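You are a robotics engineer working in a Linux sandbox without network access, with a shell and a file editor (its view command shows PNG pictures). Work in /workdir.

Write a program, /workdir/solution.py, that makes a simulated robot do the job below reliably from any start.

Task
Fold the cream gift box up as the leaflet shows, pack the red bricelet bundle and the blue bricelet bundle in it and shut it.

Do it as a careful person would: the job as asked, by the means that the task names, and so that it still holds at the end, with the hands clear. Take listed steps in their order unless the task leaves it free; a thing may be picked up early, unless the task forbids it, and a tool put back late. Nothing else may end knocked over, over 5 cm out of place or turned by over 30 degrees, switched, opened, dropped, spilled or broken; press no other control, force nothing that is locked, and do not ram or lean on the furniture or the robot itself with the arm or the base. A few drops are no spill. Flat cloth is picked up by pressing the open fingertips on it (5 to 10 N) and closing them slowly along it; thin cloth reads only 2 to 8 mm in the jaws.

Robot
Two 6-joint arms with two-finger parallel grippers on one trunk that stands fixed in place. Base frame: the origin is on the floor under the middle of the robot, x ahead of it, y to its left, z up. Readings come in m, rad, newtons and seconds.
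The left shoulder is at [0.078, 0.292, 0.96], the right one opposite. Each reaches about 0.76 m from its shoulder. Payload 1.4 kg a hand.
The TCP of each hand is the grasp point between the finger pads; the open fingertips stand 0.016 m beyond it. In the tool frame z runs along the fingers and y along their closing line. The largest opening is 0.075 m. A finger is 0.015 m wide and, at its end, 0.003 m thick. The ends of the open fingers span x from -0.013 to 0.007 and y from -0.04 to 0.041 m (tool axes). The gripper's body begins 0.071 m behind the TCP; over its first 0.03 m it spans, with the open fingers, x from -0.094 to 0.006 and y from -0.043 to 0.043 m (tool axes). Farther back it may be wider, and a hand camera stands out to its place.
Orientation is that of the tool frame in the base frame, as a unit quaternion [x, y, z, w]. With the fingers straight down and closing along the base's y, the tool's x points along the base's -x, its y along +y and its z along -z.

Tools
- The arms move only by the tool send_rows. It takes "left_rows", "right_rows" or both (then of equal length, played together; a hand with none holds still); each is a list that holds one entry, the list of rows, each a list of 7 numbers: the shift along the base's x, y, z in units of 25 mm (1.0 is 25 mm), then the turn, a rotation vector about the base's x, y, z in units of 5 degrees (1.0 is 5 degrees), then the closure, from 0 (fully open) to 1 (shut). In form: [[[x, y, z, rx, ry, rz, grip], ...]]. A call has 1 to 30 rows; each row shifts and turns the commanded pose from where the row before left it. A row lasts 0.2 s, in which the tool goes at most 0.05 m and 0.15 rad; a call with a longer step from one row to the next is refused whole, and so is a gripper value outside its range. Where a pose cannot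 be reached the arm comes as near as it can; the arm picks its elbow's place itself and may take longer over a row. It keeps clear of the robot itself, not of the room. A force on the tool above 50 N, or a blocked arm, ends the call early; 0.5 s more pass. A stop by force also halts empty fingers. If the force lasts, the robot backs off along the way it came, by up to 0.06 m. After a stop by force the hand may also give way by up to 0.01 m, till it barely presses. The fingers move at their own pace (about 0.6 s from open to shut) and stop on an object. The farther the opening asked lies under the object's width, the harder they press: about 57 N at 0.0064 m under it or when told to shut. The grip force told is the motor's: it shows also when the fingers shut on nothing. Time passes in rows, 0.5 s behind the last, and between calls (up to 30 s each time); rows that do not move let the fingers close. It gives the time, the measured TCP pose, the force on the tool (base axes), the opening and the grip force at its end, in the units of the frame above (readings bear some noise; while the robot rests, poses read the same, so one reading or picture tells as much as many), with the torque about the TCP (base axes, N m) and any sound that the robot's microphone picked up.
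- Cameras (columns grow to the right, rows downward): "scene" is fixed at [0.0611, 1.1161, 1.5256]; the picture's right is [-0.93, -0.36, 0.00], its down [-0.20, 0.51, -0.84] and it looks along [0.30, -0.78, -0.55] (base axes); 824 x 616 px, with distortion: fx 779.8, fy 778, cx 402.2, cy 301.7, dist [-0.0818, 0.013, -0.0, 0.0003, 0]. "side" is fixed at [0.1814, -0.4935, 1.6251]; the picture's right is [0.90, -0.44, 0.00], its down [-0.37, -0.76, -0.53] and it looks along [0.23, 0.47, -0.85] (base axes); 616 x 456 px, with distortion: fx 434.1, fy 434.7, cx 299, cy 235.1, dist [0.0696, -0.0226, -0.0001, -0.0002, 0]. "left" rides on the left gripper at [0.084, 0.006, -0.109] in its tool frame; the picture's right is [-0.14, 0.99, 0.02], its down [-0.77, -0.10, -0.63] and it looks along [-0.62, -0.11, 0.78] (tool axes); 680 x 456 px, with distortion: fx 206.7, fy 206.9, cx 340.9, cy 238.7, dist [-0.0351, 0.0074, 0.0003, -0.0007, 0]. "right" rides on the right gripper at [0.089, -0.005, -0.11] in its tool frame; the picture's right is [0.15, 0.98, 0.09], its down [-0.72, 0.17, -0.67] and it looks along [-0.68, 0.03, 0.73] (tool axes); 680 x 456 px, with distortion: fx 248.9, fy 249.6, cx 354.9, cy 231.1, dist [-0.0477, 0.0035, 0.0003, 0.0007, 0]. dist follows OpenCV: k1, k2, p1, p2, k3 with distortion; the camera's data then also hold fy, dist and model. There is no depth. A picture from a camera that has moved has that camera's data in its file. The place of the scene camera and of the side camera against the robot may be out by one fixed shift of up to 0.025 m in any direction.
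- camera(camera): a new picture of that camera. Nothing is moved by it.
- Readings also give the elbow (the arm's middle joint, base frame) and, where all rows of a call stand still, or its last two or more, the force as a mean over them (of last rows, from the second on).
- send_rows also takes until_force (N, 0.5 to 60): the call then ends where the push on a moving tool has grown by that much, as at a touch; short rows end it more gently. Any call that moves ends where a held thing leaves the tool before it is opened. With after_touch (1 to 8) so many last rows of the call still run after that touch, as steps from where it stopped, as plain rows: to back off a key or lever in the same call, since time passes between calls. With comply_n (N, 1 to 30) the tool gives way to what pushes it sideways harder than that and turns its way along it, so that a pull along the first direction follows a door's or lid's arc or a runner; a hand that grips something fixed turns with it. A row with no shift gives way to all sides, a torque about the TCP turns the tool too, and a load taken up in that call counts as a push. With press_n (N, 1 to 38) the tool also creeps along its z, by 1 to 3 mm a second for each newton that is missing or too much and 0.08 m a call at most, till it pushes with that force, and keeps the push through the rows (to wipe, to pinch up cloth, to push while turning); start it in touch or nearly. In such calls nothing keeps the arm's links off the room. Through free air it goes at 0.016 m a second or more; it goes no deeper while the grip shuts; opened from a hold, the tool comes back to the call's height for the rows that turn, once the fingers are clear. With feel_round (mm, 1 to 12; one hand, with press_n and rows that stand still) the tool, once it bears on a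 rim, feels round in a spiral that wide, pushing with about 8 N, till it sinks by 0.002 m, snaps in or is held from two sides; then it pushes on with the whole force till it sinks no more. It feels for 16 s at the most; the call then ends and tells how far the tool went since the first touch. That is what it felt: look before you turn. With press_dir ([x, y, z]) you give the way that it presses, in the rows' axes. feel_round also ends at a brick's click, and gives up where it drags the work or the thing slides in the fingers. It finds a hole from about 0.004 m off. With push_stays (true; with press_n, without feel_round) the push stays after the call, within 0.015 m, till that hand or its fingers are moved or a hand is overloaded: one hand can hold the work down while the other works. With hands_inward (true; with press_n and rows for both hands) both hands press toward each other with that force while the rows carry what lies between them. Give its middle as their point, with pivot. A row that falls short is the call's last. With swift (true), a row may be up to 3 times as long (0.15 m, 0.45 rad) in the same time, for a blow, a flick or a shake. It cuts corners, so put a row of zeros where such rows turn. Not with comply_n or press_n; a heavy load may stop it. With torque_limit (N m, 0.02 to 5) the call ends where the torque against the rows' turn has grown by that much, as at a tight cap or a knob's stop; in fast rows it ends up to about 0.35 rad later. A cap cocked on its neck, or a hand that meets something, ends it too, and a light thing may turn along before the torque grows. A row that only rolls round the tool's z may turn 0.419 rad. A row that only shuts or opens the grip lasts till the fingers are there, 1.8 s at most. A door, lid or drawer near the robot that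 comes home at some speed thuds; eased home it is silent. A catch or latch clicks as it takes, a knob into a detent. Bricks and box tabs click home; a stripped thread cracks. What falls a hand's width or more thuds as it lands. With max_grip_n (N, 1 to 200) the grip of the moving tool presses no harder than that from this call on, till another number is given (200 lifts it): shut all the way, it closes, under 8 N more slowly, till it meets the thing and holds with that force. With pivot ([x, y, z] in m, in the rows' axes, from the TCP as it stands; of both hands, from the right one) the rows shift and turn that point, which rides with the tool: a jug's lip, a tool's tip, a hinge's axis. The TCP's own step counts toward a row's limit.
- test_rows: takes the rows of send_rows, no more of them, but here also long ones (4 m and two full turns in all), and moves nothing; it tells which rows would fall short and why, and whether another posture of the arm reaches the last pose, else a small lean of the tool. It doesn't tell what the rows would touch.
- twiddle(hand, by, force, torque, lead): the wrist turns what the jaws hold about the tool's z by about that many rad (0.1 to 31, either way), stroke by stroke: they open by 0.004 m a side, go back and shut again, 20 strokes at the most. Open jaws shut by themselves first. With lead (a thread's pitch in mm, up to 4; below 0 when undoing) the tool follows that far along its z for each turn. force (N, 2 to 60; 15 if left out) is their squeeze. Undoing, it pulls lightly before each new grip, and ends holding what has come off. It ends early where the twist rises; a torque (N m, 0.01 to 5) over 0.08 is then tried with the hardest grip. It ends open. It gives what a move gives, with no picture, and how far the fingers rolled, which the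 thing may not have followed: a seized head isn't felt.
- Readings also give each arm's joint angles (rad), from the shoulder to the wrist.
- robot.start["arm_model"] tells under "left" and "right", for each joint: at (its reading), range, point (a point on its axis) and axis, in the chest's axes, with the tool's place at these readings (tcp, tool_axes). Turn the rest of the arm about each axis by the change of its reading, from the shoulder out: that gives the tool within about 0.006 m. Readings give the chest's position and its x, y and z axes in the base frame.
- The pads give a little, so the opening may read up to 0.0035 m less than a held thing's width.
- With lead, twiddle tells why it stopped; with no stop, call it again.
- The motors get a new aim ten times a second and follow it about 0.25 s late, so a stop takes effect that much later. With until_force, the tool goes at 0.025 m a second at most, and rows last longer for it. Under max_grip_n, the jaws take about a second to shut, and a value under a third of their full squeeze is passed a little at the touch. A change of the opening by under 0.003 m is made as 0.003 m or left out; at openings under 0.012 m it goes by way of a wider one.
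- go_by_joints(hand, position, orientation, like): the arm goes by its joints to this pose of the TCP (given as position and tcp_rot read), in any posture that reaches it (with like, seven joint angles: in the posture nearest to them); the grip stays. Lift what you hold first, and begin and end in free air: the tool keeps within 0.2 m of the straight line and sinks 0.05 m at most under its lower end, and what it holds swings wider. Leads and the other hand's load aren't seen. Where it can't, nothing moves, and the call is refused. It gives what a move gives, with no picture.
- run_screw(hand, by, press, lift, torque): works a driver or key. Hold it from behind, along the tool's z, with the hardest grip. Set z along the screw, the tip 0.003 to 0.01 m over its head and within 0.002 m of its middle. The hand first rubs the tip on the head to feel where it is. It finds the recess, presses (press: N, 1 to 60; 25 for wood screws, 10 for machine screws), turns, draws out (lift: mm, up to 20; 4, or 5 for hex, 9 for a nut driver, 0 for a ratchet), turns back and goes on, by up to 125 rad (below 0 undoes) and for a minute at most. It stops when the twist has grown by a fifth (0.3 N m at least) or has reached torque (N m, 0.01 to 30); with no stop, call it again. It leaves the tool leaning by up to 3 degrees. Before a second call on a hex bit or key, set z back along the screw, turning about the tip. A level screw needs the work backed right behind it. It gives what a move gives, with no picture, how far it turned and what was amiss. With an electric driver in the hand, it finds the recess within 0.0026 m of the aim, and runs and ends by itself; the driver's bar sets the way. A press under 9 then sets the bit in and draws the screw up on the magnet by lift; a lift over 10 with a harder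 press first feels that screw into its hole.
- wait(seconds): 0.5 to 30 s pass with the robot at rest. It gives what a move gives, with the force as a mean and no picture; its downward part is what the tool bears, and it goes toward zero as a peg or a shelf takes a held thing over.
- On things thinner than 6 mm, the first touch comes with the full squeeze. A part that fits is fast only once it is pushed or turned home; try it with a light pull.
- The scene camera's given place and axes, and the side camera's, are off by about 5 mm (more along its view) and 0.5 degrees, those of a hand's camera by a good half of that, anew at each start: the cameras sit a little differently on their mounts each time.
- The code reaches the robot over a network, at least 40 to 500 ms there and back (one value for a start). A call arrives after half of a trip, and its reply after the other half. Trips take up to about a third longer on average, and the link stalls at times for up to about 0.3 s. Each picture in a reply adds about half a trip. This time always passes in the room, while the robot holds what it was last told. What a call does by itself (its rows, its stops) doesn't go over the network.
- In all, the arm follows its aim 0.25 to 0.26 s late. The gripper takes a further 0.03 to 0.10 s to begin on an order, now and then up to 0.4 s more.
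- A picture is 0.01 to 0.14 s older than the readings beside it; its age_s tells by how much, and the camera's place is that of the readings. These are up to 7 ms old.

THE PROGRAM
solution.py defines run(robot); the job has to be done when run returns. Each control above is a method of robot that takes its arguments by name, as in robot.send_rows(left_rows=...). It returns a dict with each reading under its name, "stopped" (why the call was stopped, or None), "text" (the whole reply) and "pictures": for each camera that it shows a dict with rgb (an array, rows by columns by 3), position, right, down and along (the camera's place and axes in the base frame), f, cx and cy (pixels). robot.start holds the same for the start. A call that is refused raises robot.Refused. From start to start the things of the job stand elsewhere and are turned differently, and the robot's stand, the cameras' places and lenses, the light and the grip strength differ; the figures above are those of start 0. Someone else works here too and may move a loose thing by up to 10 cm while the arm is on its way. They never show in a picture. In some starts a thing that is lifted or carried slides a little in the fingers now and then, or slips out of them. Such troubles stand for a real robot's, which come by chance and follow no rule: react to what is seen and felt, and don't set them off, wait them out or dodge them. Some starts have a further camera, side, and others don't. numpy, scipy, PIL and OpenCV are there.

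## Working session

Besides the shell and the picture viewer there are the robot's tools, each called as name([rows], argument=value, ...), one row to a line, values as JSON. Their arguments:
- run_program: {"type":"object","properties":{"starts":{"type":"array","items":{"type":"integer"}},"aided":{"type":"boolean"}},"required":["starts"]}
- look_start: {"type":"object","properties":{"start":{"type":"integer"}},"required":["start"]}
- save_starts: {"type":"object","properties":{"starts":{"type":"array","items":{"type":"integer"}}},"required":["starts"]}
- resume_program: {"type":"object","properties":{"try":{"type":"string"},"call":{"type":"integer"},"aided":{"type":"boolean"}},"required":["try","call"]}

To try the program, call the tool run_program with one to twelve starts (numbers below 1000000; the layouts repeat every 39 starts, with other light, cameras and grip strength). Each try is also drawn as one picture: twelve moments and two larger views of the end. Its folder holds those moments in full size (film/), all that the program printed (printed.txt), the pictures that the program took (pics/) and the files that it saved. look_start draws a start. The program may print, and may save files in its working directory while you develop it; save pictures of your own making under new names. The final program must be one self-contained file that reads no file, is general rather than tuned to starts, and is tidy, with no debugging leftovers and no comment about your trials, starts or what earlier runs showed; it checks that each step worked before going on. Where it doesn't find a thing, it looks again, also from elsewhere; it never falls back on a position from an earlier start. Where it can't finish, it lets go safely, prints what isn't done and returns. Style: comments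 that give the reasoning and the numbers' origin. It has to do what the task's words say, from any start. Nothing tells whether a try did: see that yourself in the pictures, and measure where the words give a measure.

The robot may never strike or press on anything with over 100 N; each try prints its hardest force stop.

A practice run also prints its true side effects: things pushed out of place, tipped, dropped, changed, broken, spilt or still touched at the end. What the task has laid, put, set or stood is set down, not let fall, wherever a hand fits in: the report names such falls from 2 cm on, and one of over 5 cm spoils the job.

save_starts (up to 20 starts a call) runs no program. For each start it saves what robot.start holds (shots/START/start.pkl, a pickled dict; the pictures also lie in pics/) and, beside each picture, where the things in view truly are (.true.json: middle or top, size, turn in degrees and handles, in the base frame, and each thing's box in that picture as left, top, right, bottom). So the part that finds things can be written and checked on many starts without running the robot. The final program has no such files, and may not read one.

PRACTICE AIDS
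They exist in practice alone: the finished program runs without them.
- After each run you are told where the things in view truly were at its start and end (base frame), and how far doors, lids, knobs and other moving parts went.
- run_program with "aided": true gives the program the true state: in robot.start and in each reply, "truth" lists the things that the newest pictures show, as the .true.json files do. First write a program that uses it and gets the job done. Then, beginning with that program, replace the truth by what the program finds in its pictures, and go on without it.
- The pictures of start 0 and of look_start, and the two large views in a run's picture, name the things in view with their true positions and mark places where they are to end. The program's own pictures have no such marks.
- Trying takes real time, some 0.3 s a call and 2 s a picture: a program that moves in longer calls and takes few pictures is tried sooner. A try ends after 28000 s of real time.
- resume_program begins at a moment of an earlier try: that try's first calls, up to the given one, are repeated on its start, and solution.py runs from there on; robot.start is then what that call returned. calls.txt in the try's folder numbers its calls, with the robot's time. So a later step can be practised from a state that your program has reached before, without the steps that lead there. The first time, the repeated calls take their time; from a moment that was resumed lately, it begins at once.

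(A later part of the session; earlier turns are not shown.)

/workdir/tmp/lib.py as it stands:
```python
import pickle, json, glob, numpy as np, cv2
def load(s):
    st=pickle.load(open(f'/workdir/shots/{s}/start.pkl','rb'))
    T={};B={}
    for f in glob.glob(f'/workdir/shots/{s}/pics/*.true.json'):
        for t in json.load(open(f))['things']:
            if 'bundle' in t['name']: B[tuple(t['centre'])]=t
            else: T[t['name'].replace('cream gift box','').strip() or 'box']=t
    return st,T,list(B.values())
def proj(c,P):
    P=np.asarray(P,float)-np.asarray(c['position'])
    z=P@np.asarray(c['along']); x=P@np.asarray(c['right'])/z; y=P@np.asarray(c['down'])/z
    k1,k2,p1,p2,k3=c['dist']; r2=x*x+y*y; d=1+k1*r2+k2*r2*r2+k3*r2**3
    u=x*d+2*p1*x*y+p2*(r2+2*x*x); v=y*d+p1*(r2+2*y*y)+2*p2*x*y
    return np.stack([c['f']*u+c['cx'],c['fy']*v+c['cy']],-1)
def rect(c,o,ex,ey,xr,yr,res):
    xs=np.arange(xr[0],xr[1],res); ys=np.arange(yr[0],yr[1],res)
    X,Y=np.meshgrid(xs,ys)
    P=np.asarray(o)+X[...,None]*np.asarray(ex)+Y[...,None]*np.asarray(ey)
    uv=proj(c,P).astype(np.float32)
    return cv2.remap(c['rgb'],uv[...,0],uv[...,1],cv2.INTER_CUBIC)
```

View /workdir/runs/003_start0/film.png

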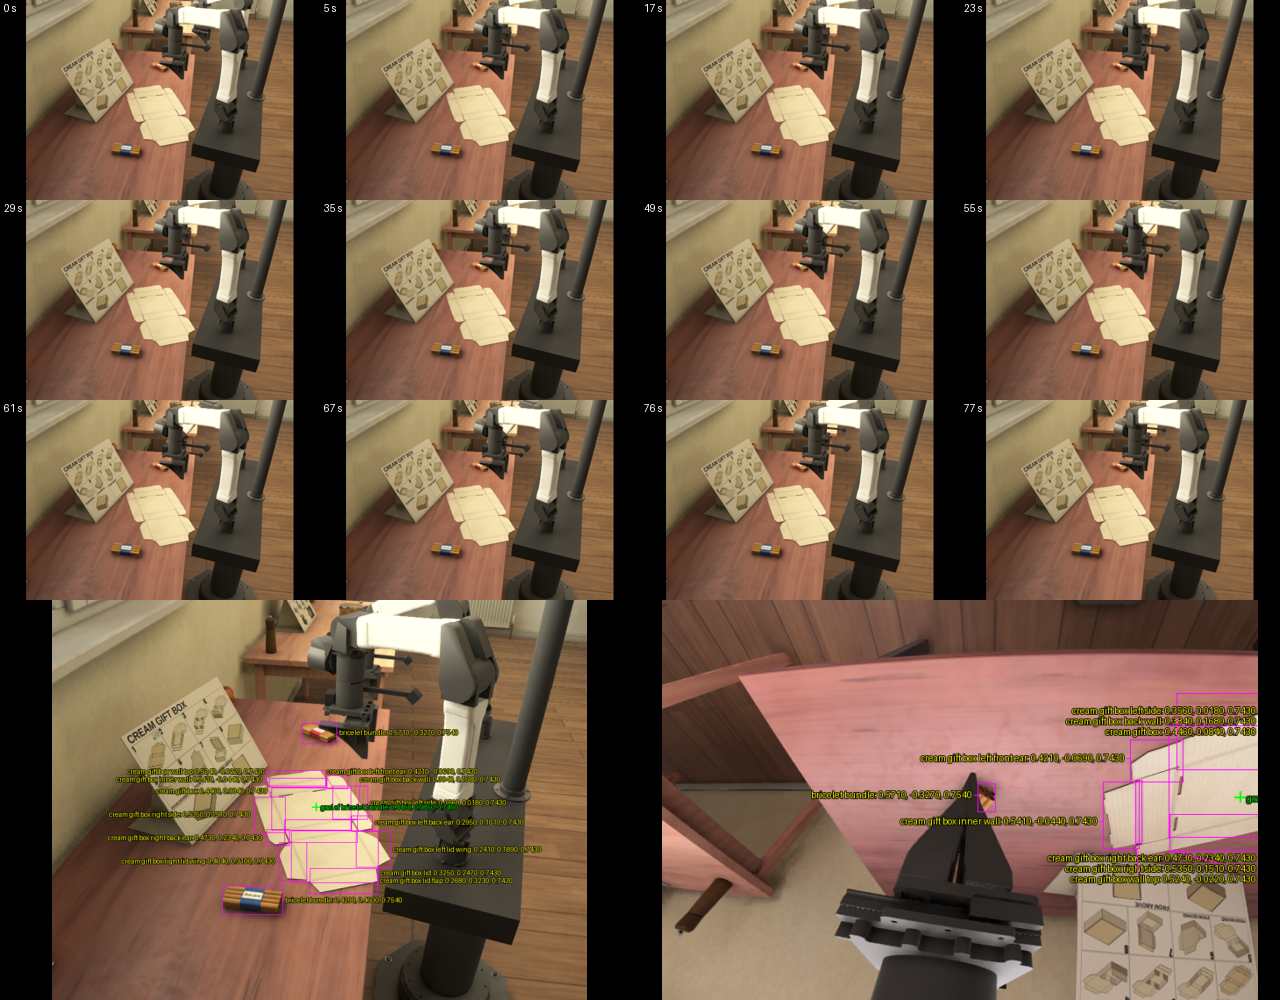

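```bash
cd /workdir
mkdir -p dev; cat > dev/motion.py <<'E'
import numpy as np, cv2
from scipy.spatial.transform import Rotation as Rot
TIP=0.016
Z=np.array([0,0,1.])
def rotv(v): return Rot.from_rotvec(np.asarray(v,float)).as_matrix()
def rz(deg): return rotv(Z*np.radians(deg))
def logr(R): return Rot.from_matrix(R).as_rotvec()
def hdir(deg): return np.array([np.cos(np.radians(deg)),np.sin(np.radians(deg)),0])
def tool(cam,lean_dir=0,lean=0):
    """fingers down, camera towards heading cam; body leans towards lean_dir by lean degrees"""
    x=hdir(cam); R=np.column_stack([x,np.cross(-Z,x),-Z])
    return rotv(np.cross(Z,hdir(lean_dir))*np.radians(lean))@R
class Hand:
    def __init__(s,rig,name):
        s.rig=rig; s.name=name; s.grip=0.; s.sync()
    def read(s):
        r=s.rig.last; return np.array(r[s.name+'_position']),Rot.from_quat(r[s.name+'_tcp_rot']).as_matrix()
    def sync(s): s.p,s.R=s.read()
    def tip(s):
        p,R=s.read(); return p+R[:,2]*TIP
    def ctip(s): return s.p+s.R[:,2]*TIP
    def force(s): return np.array(s.rig.last[s.name+'_wrist_force'])
    def plan(s,way,v):
        out=[]; t,R,g=s.ctip(),s.R,s.grip
        for w in way:
            t1=t if w[0] is None else np.asarray(w[0],float); R1=R if len(w)<2 or w[1] is None else w[1]; g1=g if len(w)<3 or w[2] is None else w[2]
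            rv=logr(R1@R.T)
            n=int(max(1,np.ceil(np.linalg.norm(t1-t)/(v*.2)-1e-6),np.ceil(np.linalg.norm(rv)/min(.14,v*2))))
            for i in range(1,n+1):
                Ri=rotv(rv*i/n)@R; out.append((t+(t1-t)*i/n-Ri[:,2]*TIP,Ri,g+(g1-g)*i/n))
            t,R,g=t1,R1,g1
        return out
class Rig:
    def __init__(s,robot):
        s.robot=robot; s.last=robot.start; s.L=Hand(s,'left'); s.R=Hand(s,'right')
    def go(s,ways,v=.1,**kw):
        plans={h:h.plan(w,v) for h,w in ways.items()}
        n=max(map(len,plans.values()))
        for p in plans.values(): p+= [p[-1]]*(n-len(p))
        for i in range(0,n,30):
            a={}
            for h,p in plans.items():
                rows=[]
                for (q,R,g) in p[i:i+30]:
                    rows.append([*((q-h.p)/.025),*(np.degrees(logr(R@h.R.T))/5),g]); h.p,h.R,h.grip=q,R,g
                a[h.name+'_rows']=[np.array(rows).tolist()]
            s.last=s.robot.send_rows(**a,**kw)
            if 'short' in s.last['text']: print('   !!',[l for l in s.last['text'].split('\n') if 'short' in l])
            ex=[l for l in s.last['text'].split('\n') if 'sound' in l or 'click' in l or 'heard' in l]
            if ex: print('   SOUND',ex)
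            if s.last['stopped']:
                if 'until_force' not in kw: print('   STOP',s.last['stopped'])
                for h in plans:
                    R=h.R; t=h.tip(); h.sync()
                    if 'until_force' in kw: h.R=R
                return False
        return True
class Truth:
    def __init__(s,rig):
        s.rig=rig; s.T={}; s.up()
        b=s.T['box']; s.W,s.D=b['size'][:2]; s.z0=b['foot_top_z'][0]
        k=[k for k in('left side','right side','front wall','back wall') if k in s.T]
        s.H=np.mean([2*np.linalg.norm(np.subtract(s.T[q]['centre'],s.T[q]['pivot'])) for q in k])
    def up(s,r=None):
        s.fresh=set(); s.B=[]
        for t in (r or s.rig.last)['truth']:
            if 'bundle' in t['name']: s.B.append(t); continue
            k=t['name'].replace('cream gift box','').strip() or 'box'; s.T[k]=t; s.fresh.add(k)
        b=s.T['box']; s.yaw=b['yaw']; s.o=np.array([*b['centre'][:2],getattr(s,'z0',b['foot_top_z'][0])])
    def P(s,x,y,z): return s.o+rz(s.yaw)@np.array([x,y,z])
    def loc(s,p): return rz(-s.yaw)@(p-s.o)
    def tool(s,cam,ld=0,l=0): return rz(s.yaw)@tool(cam,ld,l)
    def show(s,tag,*hands):
        o,y=s.o,s.yaw; s.up(); b=s.T['box']; 
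        ab=lambda k:''.join(w[0] for w in k.split()).upper()
        print(tag,'| box',b['centre'],b['yaw'],b['tilt'],'|',' '.join(f"{ab(k)}={t['now']:.0f}" for k,t in sorted(s.T.items()) if k in s.fresh and abs(t.get('now',0))>.5),'|',*[f"{h.name[0]} {np.round(s.loc(h.tip())*1000).astype(int).tolist()} F{np.round(rz(-s.yaw)@h.force()).astype(int).tolist()}" for h in hands])
        s.o,s.yaw=o,y
def snap(rig,tag,*cams):
    for c in cams:
        r=rig.robot.camera(camera=c); cv2.imwrite(f'{tag}_{c}.png',r['pictures'][c]['rgb'][...,::-1])
def touch(rig,h,depth=.04,f=5):
    t=h.ctip(); rig.go({h:[(t-Z*depth,)]},v=.015,until_force=f)
    z=h.tip()[2]; h.p=np.array([t[0],t[1],z])-h.R[:,2]*TIP; return z
E
cat > dev/e1.py <<'E'
def run(robot):
    rig=Rig(robot); L,R=rig.L,rig.R; T=Truth(rig); W,D,H=T.W,T.D,T.H; print(W,D,H)
    rig.go({L:[(T.P(.01,.04,.15),T.tool(180,90,20),1),(T.P(.01,.04,.02),)],R:[(T.P(-W/2-H-.015,-.2,.15),T.tool(180),1)]},v=.15)
    print('floor',touch(rig,L)-T.z0); rig.go({L:[(L.ctip()-Z*.016,)]}); T.show('hold',L)
    Rt=T.tool(90,180,30)
    rig.go({R:[(T.P(-W/2-H-.015,0,.12),Rt,1),(T.P(-W/2-H-.015,0,.02),)]},v=.15)
    z=touch(rig,R)-T.z0; print('table',z)
    snap(rig,'a','right','scene')
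    for d in (.010,.006,.002,-.002,-.006):
        rig.go({R:[(T.P(-W/2-H-d,0,z-.002),)]},v=.02); T.show(f'push {d}',R,L)
    r=H-.006
    for a in (5,10,15,20,30,40,50,60):
        rig.go({R:[(T.P(-W/2-r*np.cos(np.radians(a)),0,z+r*np.sin(np.radians(a))*(1-a/400)),)]},v=.02); T.show(f'arc {a}',R,L)
    snap(rig,'b','right','scene')
    for x in (-.01,0,.01,.02):
        rig.go({R:[(T.P(-W/2+x,0,.032),)]},v=.02); T.show(f'x {x}',R,L)
        rig.go({R:[(T.P(-W/2-.04,0,.032),)]},v=.05); T.show(f'   rel',R,L)
    for i in range(2):
        rig.last=robot.wait(seconds=15); T.show('wait')
E
cat dev/motion.py dev/e1.py > solution.py
```

```text
(no output)
```

run_program(starts=[9], aided=true)

```text
start 9: the program ran to its end; ended at 78 s after 32 calls; force stops 0; side effects: gift box is still touched; picture: runs/004_start9/film.png
truly, at the start (base frame, m): cream gift box middle [0.405, -0.016, 0.738], turned 6.0 degrees; bricelet bundle middle [0.553, -0.382, 0.749], turned -113.0 degrees; cream gift box inside top [0.405, -0.015, 0.739], turned 6.0 degrees; bricelet bundle middle [0.401, 0.48, 0.749], turned -152.0 degrees; cream gift box lid middle [0.384, 0.196, 0.738], turned to 0.0 degrees (shut 90.0, open 0.0); cream gift box left lid wing middle [0.293, 0.191, 0.738], turned to 0.0 degrees (shut 90.0, open 0.0); cream gift box back wall middle [0.394, 0.093, 0.738], turned to -0.0 degrees (shut 90.0, open 0.0); cream gift box left back ear middle [0.294, 0.082, 0.738], turned to 0.0 degrees (shut 90.0, open 0.0); cream gift box lid flap middle [0.375, 0.296, 0.738], turned to 0.0 degrees (shut 90.0, open 0.0); cream gift box right lid wing middle [0.475, 0.209, 0.738], turned to 0.0 degrees (shut 90.0, open 0.0); cream gift box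 right back ear middle [0.495, 0.102, 0.738], turned to 0.0 degrees (shut 90.0, open 0.0); cream gift box left side middle [0.304, -0.026, 0.738], turned to -0.0 degrees (shut 90.0, open 0.0); cream gift box right side middle [0.506, -0.007, 0.738], turned to -0.0 degrees (shut 90.0, open 0.0); cream gift box front wall middle [0.416, -0.125, 0.738], turned to -0.0 degrees (shut 90.0, open 0.0); cream gift box left front ear middle [0.315, -0.134, 0.738], turned to -0.0 degrees (shut 90.0, open 0.0); cream gift box inner wall middle [0.421, -0.182, 0.738], turned to -0.0 degrees (shut 90.0, open 0.0)
truly, at the end (base frame, m): cream gift box middle [0.407, -0.019, 0.738], turned 6.0 degrees; bricelet bundle middle [0.553, -0.382, 0.749], turned -113.0 degrees; cream gift box inside top [0.407, -0.017, 0.739], turned 6.0 degrees; bricelet bundle middle [0.401, 0.48, 0.749], turned -152.0 degrees; cream gift box left side middle [0.306, -0.029, 0.738], turned to 0.0 degrees (shut 90.0, open 0.0); cream gift box back wall middle [0.396, 0.09, 0.738], turned to 0.0 degrees (shut 90.0, open 0.0); cream gift box left front ear middle [0.317, -0.136, 0.738], turned to -0.0 degrees (shut 90.0, open 0.0); cream gift box right side middle [0.508, -0.009, 0.738], turned to 0.0 degrees (shut 90.0, open 0.0); cream gift box right back ear middle [0.497, 0.099, 0.738], turned to 0.0 degrees (shut 90.0, open 0.0); cream gift box left back ear middle [0.296, 0.08, 0.738], turned to 0.0 degrees (shut 90.0, open 0.0); cream gift box front wall middle [0.418, -0.128, 0.738], turned to -0.0 degrees (shut 90.0, open 0.0); cream gift box wall top middle [0.42, -0.157, 0.738], turned to -0.0 degrees (shut 90.0, open 0.0); cream gift box right front ear middle [0.518, -0.117, 0.738], turned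 to -0.0 degrees (shut 90.0, open 0.0); cream gift box lid middle [0.386, 0.194, 0.738], turned to -0.0 degrees (shut 90.0, open 0.0); cream gift box inner wall middle [0.423, -0.185, 0.738], turned to 0.0 degrees (shut 90.0, open 0.0); cream gift box right lid wing middle [0.477, 0.206, 0.738], turned to 0.0 degrees (shut 90.0, open 0.0)
truly, parts that move: cream gift box lid turns from 90 (shut) to 0 (open) degrees: 0 at the start, 0 to 0 on the way, -0 at the end; cream gift box left lid wing turns from 90 (shut) to 0 (open) degrees: 0 at the start, 0 to 0 on the way, 0 at the end; cream gift box back wall turns from 90 (shut) to 0 (open) degrees: -0 at the start, -0 to -0 on the way, 0 at the end; cream gift box left back ear turns from 90 (shut) to 0 (open) degrees: 0 at the start, 0 to 0 on the way, 0 at the end; cream gift box lid flap turns from 90 (shut) to 0 (open) degrees: 0 at the start, 0 to 0 on the way, 0 at the end; cream gift box right lid wing turns from 90 (shut) to 0 (open) degrees: 0 at the start, 0 to 0 on the way, 0 at the end; cream gift box right back ear turns from 90 (shut) to 0 (open) degrees: 0 at the start, 0 to 0 on the way, 0 at the end; cream gift box left side turns from 90 (shut) to 0 (open) degrees: -0 at the start, -0 to -0 on the way, 0 at the end
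, 3, 7]
   !! ['right hand out of reach, approached as far as the arm can: row 11 (row 11: joint 6 at its end (1 is at the shoulder); short by 0.015 m and 0.122 rad)']
table 0.08983464181884748
push 0.01 | box [0.406, -0.018, 0.738] 6.0 0 |  | r [-139, -28, 85] F[-3, 0, 1] l [16, 40, -2] F[-3, 2, 6]
push 0.006 | box [0.406, -0.018, 0.738] 6.0 0 |  | r [-135, -29, 84] F[-2, -1, 1] l [16, 40, -2] F[-3, 1, 6]
push 0.002 | box [0.407, -0.018, 0.738] 6.0 0 |  | r [-134, -31, 83] F[-5, -2, 1] l [15, 40, -2] F[-2, 2, 5]
push -0.002 | box [0.407, -0.018, 0.738] 6.0 0 |  | r [-129, -31, 83] F[-3, -3, 1] l [15, 40, -2] F[-3, 2, 6]
push -0.006 | box [0.407, -0.018, 0.738] 6.0 0 |  | r [-125, -31, 83] F[-4, -2, 2] l [15, 40, -2] F[-4, 1, 6]
arc 5 | box [0.407, -0.018, 0.738] 6.0 0 |  | r [-123, -30, 86] F[0, 1, -3] l [15, 40, -2] F[-2, 2, 6]
arc 10 | box [0.407, -0.018, 0.738] 6.0 0 |  | r [-123, -30, 89] F[-3, -1, -2] l [15, 40, -2] F[-2, 2, 5]
arc 15 | box [0.407, -0.019, 0.738] 6.0 0 |  | r [-121, -29, 92] F[-1, 1, -3] l [15, 41, -2] F[-2, 2, 5]
arc 20 | box [0.407, -0.019, 0.738] 6.0 0 |  | r [-121, -28, 96] F[-1, 0, -2] l [15, 41, -2] F[-3, 2, 5]
arc 30 | box [0.407, -0.019, 0.738] 6.0 0 |  | r [-117, -29, 101] F[0, 0, -3] l [15, 41, -2] F[-2, 2, 7]
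arc 40 | box [0.407, -0.019, 0.738] 6.0 0 |  | r [-113, -28, 107] F[-1, 0, -2] l [15, 41, -2] F[-2, 2, 5]
arc 50 | box [0.407, -0.019, 0.738] 6.0 0 |  | r [-107, -28, 113] F[-1, 0, -2] l [15, 41, -2] F[-3, 2, 6]
arc 60 | box [0.407, -0.019, 0.738] 6.0 0 |  | r [-99, -28, 119] F[-4, -1, -1] l [15, 41, -2] F[-2, 2, 6]
x -0.01 | box [0.407, -0.019, 0.738] 6.0 0 |  | r [-86, -24, 31] F[-1, 1, 2] l [15, 41, -2] F[-2, 1, 5]
   rel | box [0.407, -0.019, 0.738] 6.0 0 |  | r [-117, -27, 25] F[4, 1, -2] l [15, 41, -2] F[-3, 2, 6]
x 0 | box [0.407, -0.019, 0.738] 6.0 0 |  | r [-76, -26, 31] F[-2, -1, 1] l [15, 40, -2] F[-2, 2, 6]
   rel | box [0.407, -0.019, 0.738] 6.0 0 |  | r [-117, -27, 26] F[3, 1, -1] l [15, 40, -2] F[-2, 2, 5]
x 0.01 | box [0.407, -0.019, 0.738] 6.0 0 |  | r [-66, -26, 31] F[-3, -1, 1] l [15, 40, -2] F[-2, 1, 6]
   rel | box [0.407, -0.019, 0.738] 6.0 0 |  | r [-117, -27, 25] F[3, 2, -2] l [15, 40, -2] F[-1, 2, 6]
x 0.02 | box [0.407, -0.019, 0.738] 6.0 0 |  | r [-57, -26, 30] F[-4, -1, 1] l [15, 40, -2] F[-3, 2, 6]
   rel | box [0.407, -0.019, 0.738] 6.0 0 |  | r [-116, -27, 25] F[4, 3, -1] l [15, 40, -2] F[-2, 2, 6]
wait | box [0.407, -0.019, 0.738] 6.0 0 |  |
wait | box [0.407, -0.019, 0.738] 6.0 0 |  |
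```

```bash
cd /workdir; cat > dev/ik.py <<'E'
LIMITS=np.array([[-2.58,3.01],[-1.535,2.059],[.035,3.05],[-1.535,1.535],[.035,3.106],[-2.059,2.059]])
def ik(name,tcp,R):
    sg=1 if name=='right' else -1
    w=tcp-.166*R[:,2]-.044*R[:,0]-np.array([.06,-.3*sg,.96])
    a=np.arctan2(w[1],w[0]); rad=np.array([np.cos(a),np.sin(a),0]); lat=np.cross(Z,rad)
    z=R[:,2]; phi=np.arctan2(z@rad,z[2])%(2*np.pi); b=np.arcsin(z@lat)
    r=np.hypot(w[0],w[1])-.02-.074*np.sin(phi); h=w[2]-.074*np.cos(phi)
    l1,l2=.264,.2522; c=(r*r+h*h-l1*l1-l2*l2)/(2*l1*l2)
    if abs(c)>1: return None
    e=np.arccos(c); q2=np.arctan2(r,h)-np.arctan2(l2*np.sin(e),l1+l2*c); q3=e+.240
    x0=rad*np.cos(phi)-Z*np.sin(phi)
    roll=np.arctan2(np.cross(x0,R[:,0])@z,x0@R[:,0])
    return np.array([a*sg,q2,q3,phi-q2-q3,np.pi/2-b*sg,roll*sg])
def margin(name,tip,R):
    q=ik(name,tip-TIP*R[:,2],R)
    if q is None: return -1.,0
    m=np.minimum(q-LIMITS[:,0],LIMITS[:,1]-q); m[2]=min(m[2],q[2]-.45); return m.min(),int(m.argmin())+1
E
python3 - <<'E'
import sys; sys.path.insert(0,'/workdir/tmp')
from lib import *
exec(open('dev/motion.py').read()); exec(open('dev/ik.py').read())
for s in (0,3,7):
    st=load(s)[0]
    for h in('left','right'):
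        print(np.round(ik(h,np.array(st[h+'_position']),Rot.from_quat(st[h+'_tcp_rot']).as_matrix()),3),st[h+'_joint angles'])
E
sed -i 's/T.tool(90,180,30)/T.tool(-90,180,30)/' dev/e1.py; cat dev/motion.py dev/ik.py dev/e1.py > solution.py
```

```text
[0.408 0.053 1.626 1.462 1.569 0.406] [0.407, 0.051, 0.0, 1.627, 1.463, 1.569, 0.407]
[-0.443  0.113  1.819  1.21   1.584 -0.439] [-0.442, 0.115, 0.0, 1.815, 1.213, 1.585, -0.438]
[0.606 0.383 1.464 1.288 1.564 0.602] [0.606, 0.382, 0.0, 1.463, 1.288, 1.562, 0.602]
[-0.639  0.09   1.584  1.459  1.576 -0.635] [-0.639, 0.091, 0.0, 1.583, 1.459, 1.578, -0.635]
[0.28  0.227 1.571 1.338 1.581 0.278] [0.279, 0.225, 0.0, 1.571, 1.337, 1.58, 0.278]
[0.602 0.375 1.471 1.29  1.563 0.596] [0.602, 0.375, 0.0, 1.47, 1.292, 1.562, 0.597]
```

run_program(starts=[9], aided=true)

```text
start 9: the program ran to its end; ended at 73 s after 32 calls; force stops 0; side effects: gift box is still touched; picture: runs/005_start9/film.png
truly, at the start (base frame, m): cream gift box middle [0.405, -0.016, 0.738], turned 6.0 degrees; bricelet bundle middle [0.553, -0.382, 0.749], turned -113.0 degrees; cream gift box inside top [0.405, -0.015, 0.739], turned 6.0 degrees; bricelet bundle middle [0.401, 0.48, 0.749], turned -152.0 degrees; cream gift box lid middle [0.384, 0.196, 0.738], turned to 0.0 degrees (shut 90.0, open 0.0); cream gift box left lid wing middle [0.293, 0.191, 0.738], turned to 0.0 degrees (shut 90.0, open 0.0); cream gift box back wall middle [0.394, 0.093, 0.738], turned to -0.0 degrees (shut 90.0, open 0.0); cream gift box left back ear middle [0.294, 0.082, 0.738], turned to 0.0 degrees (shut 90.0, open 0.0); cream gift box lid flap middle [0.375, 0.296, 0.738], turned to 0.0 degrees (shut 90.0, open 0.0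); cream gift box right lid wing middle [0.475, 0.209, 0.738], turned to 0.0 degrees (shut 90.0, open 0.0); cream gift box right back ear middle [0.495, 0.102, 0.738], turned to 0.0 degrees (shut 90.0, open 0.0); cream gift box left side middle [0.304, -0.026, 0.738], turned to -0.0 degrees (shut 90.0, open 0.0); cream gift box right side middle [0.506, -0.007, 0.738], turned to -0.0 degrees (shut 90.0, open 0.0); cream gift box front wall middle [0.416, -0.125, 0.738], turned to -0.0 degrees (shut 90.0, open 0.0); cream gift box left front ear middle [0.315, -0.134, 0.738], turned to -0.0 degrees (shut 90.0, open 0.0); cream gift box inner wall middle [0.421, -0.182, 0.738], turned to -0.0 degrees (shut 90.0, open 0.0)
truly, at the end (base frame, m): cream gift box middle [0.416, -0.02, 0.738], turned 6.0 degrees; bricelet bundle middle [0.553, -0.382, 0.749], turned -113.0 degrees; cream gift box inside top [0.416, -0.018, 0.739], turned 6.0 degrees; bricelet bundle middle [0.401, 0.48, 0.749], turned -152.0 degrees; cream gift box left side middle [0.315, -0.03, 0.738], turned to 0.0 degrees (shut 90.0, open 0.0); cream gift box back wall middle [0.405, 0.089, 0.738], turned to 0.0 degrees (shut 90.0, open 0.0); cream gift box right side middle [0.517, -0.01, 0.738], turned to 0.0 degrees (shut 90.0, open 0.0); cream gift box left front ear middle [0.326, -0.138, 0.738], turned to 0.0 degrees (shut 90.0, open 0.0); cream gift box right back ear middle [0.506, 0.099, 0.738], turned to 0.0 degrees (shut 90.0, open 0.0); cream gift box left back ear middle [0.304, 0.078, 0.738], turned to 0.0 degrees (shut 90.0, open 0.0); cream gift box front wall middle [0.427, -0.129, 0.738], turned to 0.0 degrees (shut 90.0, open 0.0); cream gift box right front ear middle [0.528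, -0.117, 0.738], turned to 0.0 degrees (shut 90.0, open 0.0); cream gift box lid middle [0.394, 0.193, 0.738], turned to -0.0 degrees (shut 90.0, open 0.0); cream gift box wall top middle [0.43, -0.158, 0.738], turned to -0.0 degrees (shut 90.0, open 0.0); cream gift box right lid wing middle [0.485, 0.205, 0.738], turned to 0.0 degrees (shut 90.0, open 0.0); cream gift box inner wall middle [0.433, -0.186, 0.738], turned to -0.0 degrees (shut 90.0, open 0.0)
truly, parts that move: cream gift box lid turns from 90 (shut) to 0 (open) degrees: 0 at the start, 0 to 0 on the way, -0 at the end; cream gift box left lid wing turns from 90 (shut) to 0 (open) degrees: 0 at the start, 0 to 0 on the way, 0 at the end; cream gift box back wall turns from 90 (shut) to 0 (open) degrees: -0 at the start, -0 to -0 on the way, 0 at the end; cream gift box left back ear turns from 90 (shut) to 0 (open) degrees: 0 at the start, 0 to 0 on the way, 0 at the end; cream gift box lid flap turns from 90 (shut) to 0 (open) degrees: 0 at the start, 0 to 0 on the way, 0 at the end; cream gift box right lid wing turns from 90 (shut) to 0 (open) degrees: 0 at the start, 0 to 0 on the way, 0 at the end; cream gift box right back ear turns from 90 (shut) to 0 (open) degrees: 0 at the start, 0 to 0 on the way, 0 at the end; cream gift box left side turns from 90 (shut) to 0 (open) degrees: -0 at the start, -0 to -0 on the way, 0 at the end
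1856967694785
hold | box [0.406, -0.018, 0.738] 6.0 0 |  | l [16, 41, -1] F[-1, 2, 7]
   !! ["right hand out of reach, approached as far as the arm can: row 7 (row 7: the arm would meet the robot's body; short by 0.003 m and 0.0 rad)"]
table 0.011400751253170971
push 0.01 | box [0.407, -0.018, 0.738] 6.0 0 |  | r [-140, 4, 7] F[-3, -3, 3] l [14, 40, -1] F[-3, 3, 6]
push 0.006 | box [0.407, -0.018, 0.738] 6.0 0 |  | r [-136, 3, 7] F[-2, -2, 2] l [14, 40, -1] F[-3, 2, 6]
push 0.002 | box [0.408, -0.019, 0.738] 6.0 0 |  | r [-135, 3, 7] F[-4, -4, 2] l [15, 41, -2] F[-2, 2, 5]
push -0.002 | box [0.41, -0.02, 0.738] 6.0 0 |  | r [-134, 3, 8] F[-4, -3, 3] l [15, 41, -2] F[-2, 1, 6]
push -0.006 | box [0.412, -0.02, 0.738] 5.0 0 |  | r [-133, 1, 8] F[-5, -3, 3] l [14, 40, -2] F[-3, 2, 5]
arc 5 | box [0.412, -0.02, 0.738] 6.0 0 |  | r [-132, 3, 9] F[-5, -3, 3] l [15, 40, -2] F[-2, 2, 5]
arc 10 | box [0.412, -0.02, 0.738] 6.0 0 |  | r [-132, 2, 9] F[-2, 0, -2] l [15, 40, -2] F[-2, 2, 5]
arc 15 | box [0.412, -0.02, 0.738] 6.0 0 |  | r [-128, 4, 13] F[-1, 0, -2] l [15, 40, -2] F[-2, 2, 4]
arc 20 | box [0.412, -0.02, 0.738] 6.0 0 |  | r [-126, 4, 17] F[0, 0, -3] l [15, 40, -2] F[-2, 3, 4]
arc 30 | box [0.412, -0.02, 0.738] 6.0 0 |  | r [-123, 3, 23] F[-1, 0, -3] l [15, 40, -2] F[-2, 1, 5]
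arc 40 | box [0.412, -0.02, 0.738] 6.0 0 |  | r [-119, 3, 28] F[-2, -2, -2] l [15, 40, -2] F[-2, 2, 5]
arc 50 | box [0.412, -0.02, 0.738] 6.0 0 |  | r [-113, 3, 32] F[-1, -1, -3] l [15, 40, -2] F[-2, 2, 5]
arc 60 | box [0.412, -0.02, 0.738] 6.0 0 |  | r [-106, 2, 36] F[0, 0, -3] l [15, 40, -2] F[-2, 1, 5]
x -0.01 | box [0.412, -0.02, 0.738] 6.0 0 |  | r [-95, 3, 30] F[-2, -2, 1] l [15, 40, -2] F[-3, 2, 5]
   rel | box [0.412, -0.02, 0.738] 6.0 0 |  | r [-121, 5, 24] F[1, 2, -2] l [15, 40, -2] F[-2, 2, 4]
x 0 | box [0.412, -0.02, 0.738] 6.0 0 |  | r [-90, 2, 26] F[-5, -4, 1] l [15, 40, -2] F[-2, 1, 5]
   rel | box [0.412, -0.02, 0.738] 6.0 0 |  | r [-120, 5, 26] F[3, 3, -1] l [15, 40, -2] F[-1, 1, 6]
x 0.01 | box [0.413, -0.02, 0.738] 6.0 0 |  | r [-85, -1, 24] F[-6, -4, 0] l [15, 39, -2] F[-1, 2, 5]
   rel | box [0.413, -0.02, 0.738] 6.0 0 |  | r [-122, 5, 25] F[3, 4, -2] l [15, 39, -2] F[-2, 2, 5]
x 0.02 | box [0.416, -0.02, 0.738] 6.0 0 |  | r [-83, -2, 21] F[-8, -5, 1] l [16, 40, -2] F[-1, 2, 3]
   rel | box [0.416, -0.02, 0.738] 6.0 0 |  | r [-124, 5, 25] F[2, 3, -1] l [16, 40, -2] F[-1, 2, 4]
wait | box [0.416, -0.02, 0.738] 6.0 0 |  |
wait | box [0.416, -0.02, 0.738] 6.0 0 |  |
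```

```bash
cd /workdir; cat > tmp/mont.py <<'E'
import sys,cv2,glob,numpy as np,os
# usage: mont.py cols width files...
cols=int(sys.argv[1]); w=int(sys.argv[2]); fs=sys.argv[3:]
h=int(w*.72); ims=[]
for f in fs:
    im=cv2.imread(f); s=min(w/im.shape[1],h/im.shape[0]); im=cv2.resize(im,None,fx=s,fy=s,interpolation=cv2.INTER_AREA if s<1 else cv2.INTER_CUBIC)
    c=np.zeros((h,w,3),np.uint8); c[:im.shape[0],:im.shape[1]]=im[:h,:w]; cv2.putText(c,os.path.basename(f)[:-4],(4,16),0,.5,(0,255,255),1); ims.append(c)
while len(ims)%cols: ims.append(ims[0]*0)
cv2.imwrite('/workdir/tmp/m.png',np.vstack([np.hstack(ims[i:i+cols]) for i in range(0,len(ims),cols)]))
E
python3 tmp/mont.py 2 760 runs/005*/[ab]_*.png; head -3 runs/005*/printed.txt
```

```text
0.151 0.168 0.05125427165470634
floor -0.0009331856967694785
hold | box [0.406, -0.018, 0.738] 6.0 0 |  | l [16, 41, -1] F[-1, 2, 7]
```

View /workdir/tmp/m.png

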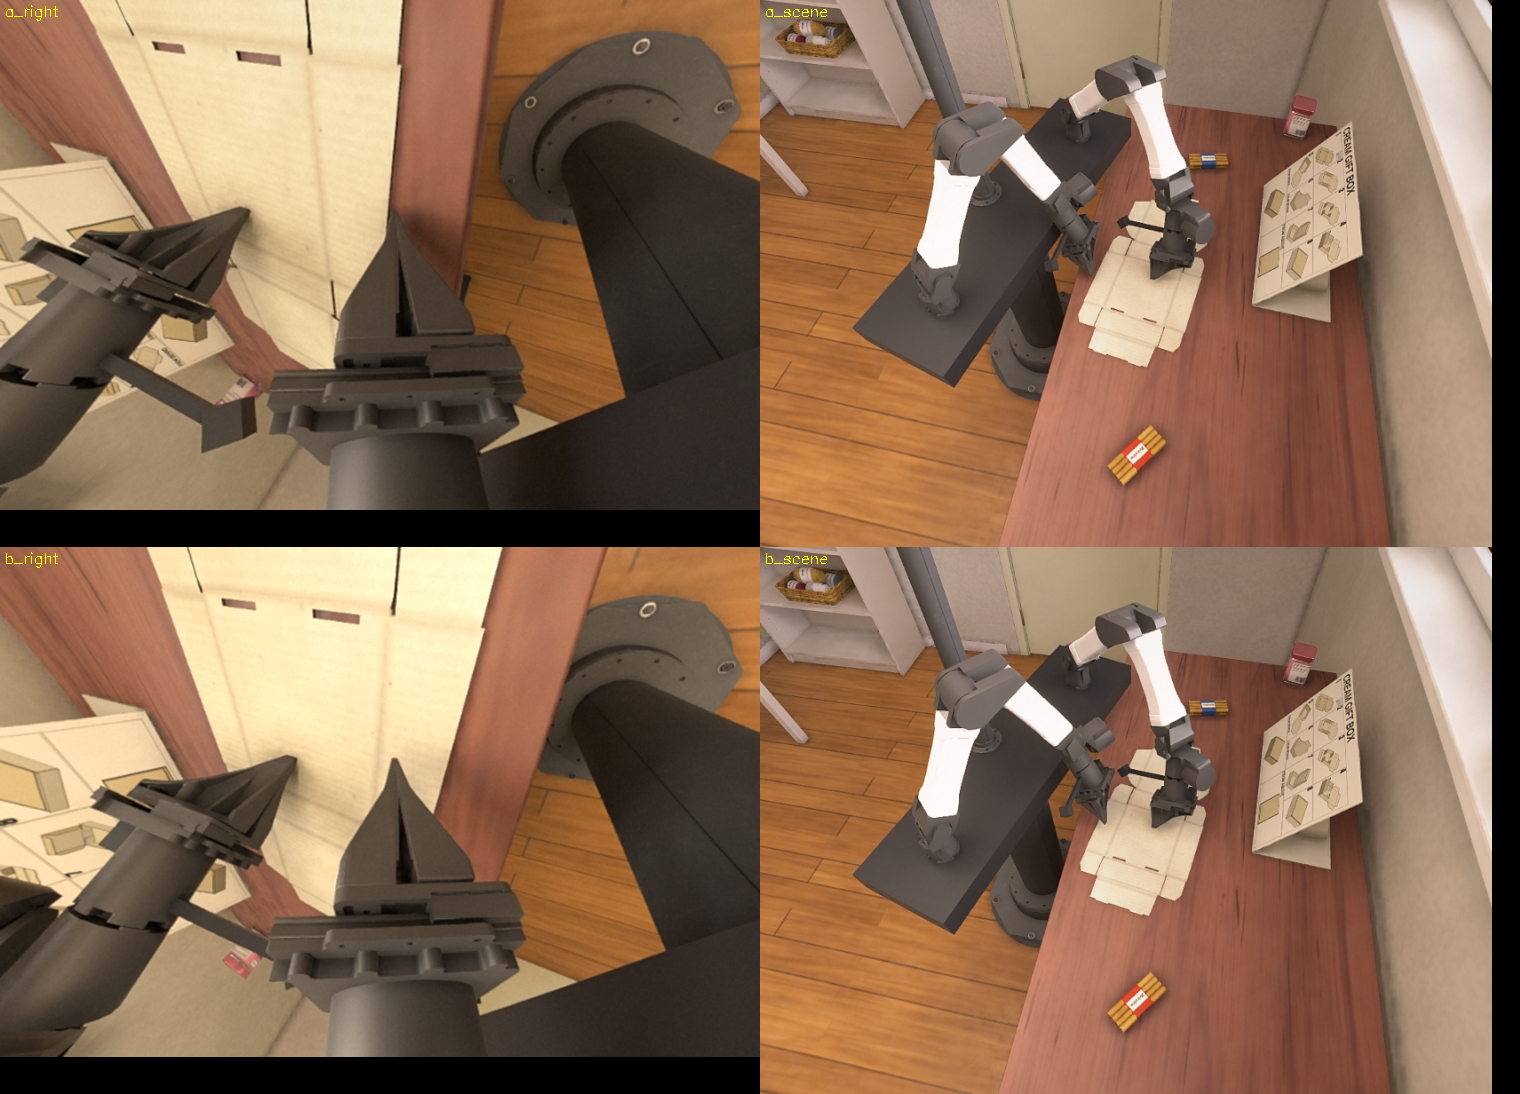

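```bash
cd /workdir
python3 - <<'E'
import sys; sys.path.insert(0,'/workdir/tmp')
from lib import *
rows=[]
for s in range(39):
    st,T,B=load(s); b=T['box']; W,D=b['size'][:2]
    c=np.array(b['centre'][:2])
    far=[k for k in ('lid flap','lid','inner wall','back wall') if k in T][0]
    v=np.array(T[far]['centre'][:2])-c; v/=np.linalg.norm(v); v*= -1 if far=='inner wall' else 1
    R=np.array([[v[1],-v[0]],v])
    def g(keys,f,i):
        o=[abs((R@(np.array(T[k][f][:2])-c))[i]) for k in keys if k in T]
        return np.mean(o)*1000 if o else np.nan
    W*=1000;D*=1000
    ears=['left front ear','right front ear'];be=['left back ear','right back ear'];wi=['left lid wing','right lid wing']
    H=np.nanmean([g(['lid'],'pivot',1)-D/2,g(['wall top'],'pivot',1)-D/2])
    rows.append([W,D,H,2*(g(['left side','right side'],'centre',0)-W/2)-H,g(['lid'],'pivot',1)-D/2-H,g(['inner wall'],'pivot',1)-D/2-H,2*(g(['inner wall'],'centre',1)-g(['inner wall'],'pivot',1))-H,
      g(ears,'pivot',1)-D/2,2*(g(ears,'centre',1)-g(ears,'pivot',1)),2*(g(be,'centre',1)-g(be,'pivot',1)),g(wi,'pivot',0)-W/2,2*(g(wi,'centre',0)-g(wi,'pivot',0))-H,g(['lid flap'],'pivot',1)-g(['lid'],'pivot',1)-D,2*(g(['lid flap'],'centre',1)-g(['lid flap'],'pivot',1))-H])
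A=np.array(rows); np.set_printoptions(precision=1,suppress=True,linewidth=200)
print('W D H side-H lidp topw inner-H earp fear bear wingp wing-H lid-D flap-H')
print(A[np.argsort(A[:,2])][::3]); print(np.nanmean(A,0)); print(np.nanstd(A,0)); print(np.nanmin(A,0)[:3],np.nanmax(A,0)[:3])
E
cat > dev/e2.py <<'E'
import pickle
def run(robot):
    rig=Rig(robot); L,R=rig.L,rig.R; T=Truth(rig); rng=np.random.default_rng(int(T.W*1000)); out=[]
    park={L:np.array([.25,.52,1.0]),R:np.array([.25,-.52,1.0])}
    rig.go({h:[(park[h],tool(180+(45 if h is L else -45)),1)] for h in (L,R)},v=.2)
    def pic(c):
        r=robot.camera(camera=c); p=dict(r['pictures'][c]); p['rgb']=cv2.imencode('.png',p['rgb'])[1]; out.append((c,p,{k:v for k,v in rig.last.items() if k!='pictures'}))
    pic('scene'); pic('side')
    for h in (L,R):
        sg=1 if h is L else -1; n=0
        while n<28:
            tip=T.P(rng.uniform(-.11,.1),rng.uniform(-.12,.15),rng.uniform(.05,.16))
            home=np.degrees(np.arctan2(.3*sg-tip[1],.06-tip[0]))
            Rt=tool(home+100*np.sin(n*.45),rng.uniform(0,360),rng.uniform(0,38))
            if margin(h.name,tip,Rt)[0]<.15 or not .25<(tip-.2*Rt[:,2]-.045*Rt[:,0])[0]<.58: continue
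            if n==0: rig.go({h:[(tip+Z*.1,Rt)]},v=.2)
            rig.go({h:[(tip,Rt,0 if n%7==3 else 1),(None,),(None,)]},v=.2); pic(h.name); n+=1
        rig.go({h:[(h.ctip()+Z*.1,tool(180)),(park[h],tool(180+45*sg))]},v=.2)
    pickle.dump(out,open('data.pkl','wb'))
E
cat dev/motion.py dev/ik.py dev/e2.py > solution.py
```

```text
W D H side-H lidp topw inner-H earp fear bear wingp wing-H lid-D flap-H
[[153.  173.   43.9   nan   nan   6.7   1.   -3.8  55.2   nan  -4.5  -8.5   nan  -9. ]
 [148.  163.   45.    0.9   nan   7.3  -0.7  -2.9  54.7  50.3  -4.1 -12.1   nan  -8.9]
 [167.  187.   45.2  -0.4  -0.6   7.6  -0.8  -2.8  58.8  50.5  -4.3  -9.9  -9.5  -8.8]
 [148.  184.   45.5  -0.    0.    nan   nan  -3.8  52.5  51.1  -4.2 -11.5 -10.3 -10.2]
 [159.  167.   46.2   0.6   0.    7.1  -1.5  -3.   56.9  52.6  -4.  -10.7 -10.   -7.7]
 [156.  165.   46.7   0.8   0.    7.2  -0.1  -3.1  56.9  53.   -4.7 -11.1   nan   nan]
 [159.  165.   48.1  -0.2   nan   7.1  -1.   -3.5  58.2  54.1  -4.4 -12.4   nan  -9.3]
 [148.  179.   48.6   0.6  -0.    7.   -0.6  -3.4  54.   54.   -4.8 -10.8  -9.9  -8.6]
 [174.  159.   48.8   0.2   0.3   nan   nan  -3.7  64.   54.4  -4.1 -11.6  -9.6  -8.8]
 [172.  174.   49.    0.3   0.3   6.4   0.3  -3.4  62.2  54.6  -4.3 -11.8 -10.   -7.8]
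 [158.  160.   51.   -0.6   0.    6.7  -1.9  -2.9  56.3   nan  -4.7 -10.9  -9.3 -10.8]
 [173.  173.   52.5  -0.8   0.    6.4  -2.   -3.   61.   56.9  -4.4 -10.8 -10.5  -9.2]
 [168.  170.   53.3   0.2   0.    7.3   0.5  -2.6  58.8  58.2  -4.4 -11.8 -10.1  -9.1]]
[162.3 174.2  48.2   0.4  -0.    6.8  -0.5  -3.2  58.3  54.   -4.4 -11.1  -9.9  -9.1]
[9.3 8.5 2.9 0.6 0.3 0.4 0.9 0.4 3.2 2.6 0.4 0.8 0.5 1. ]
[148.  159.   43.9] [179.  188.   54.1]
```

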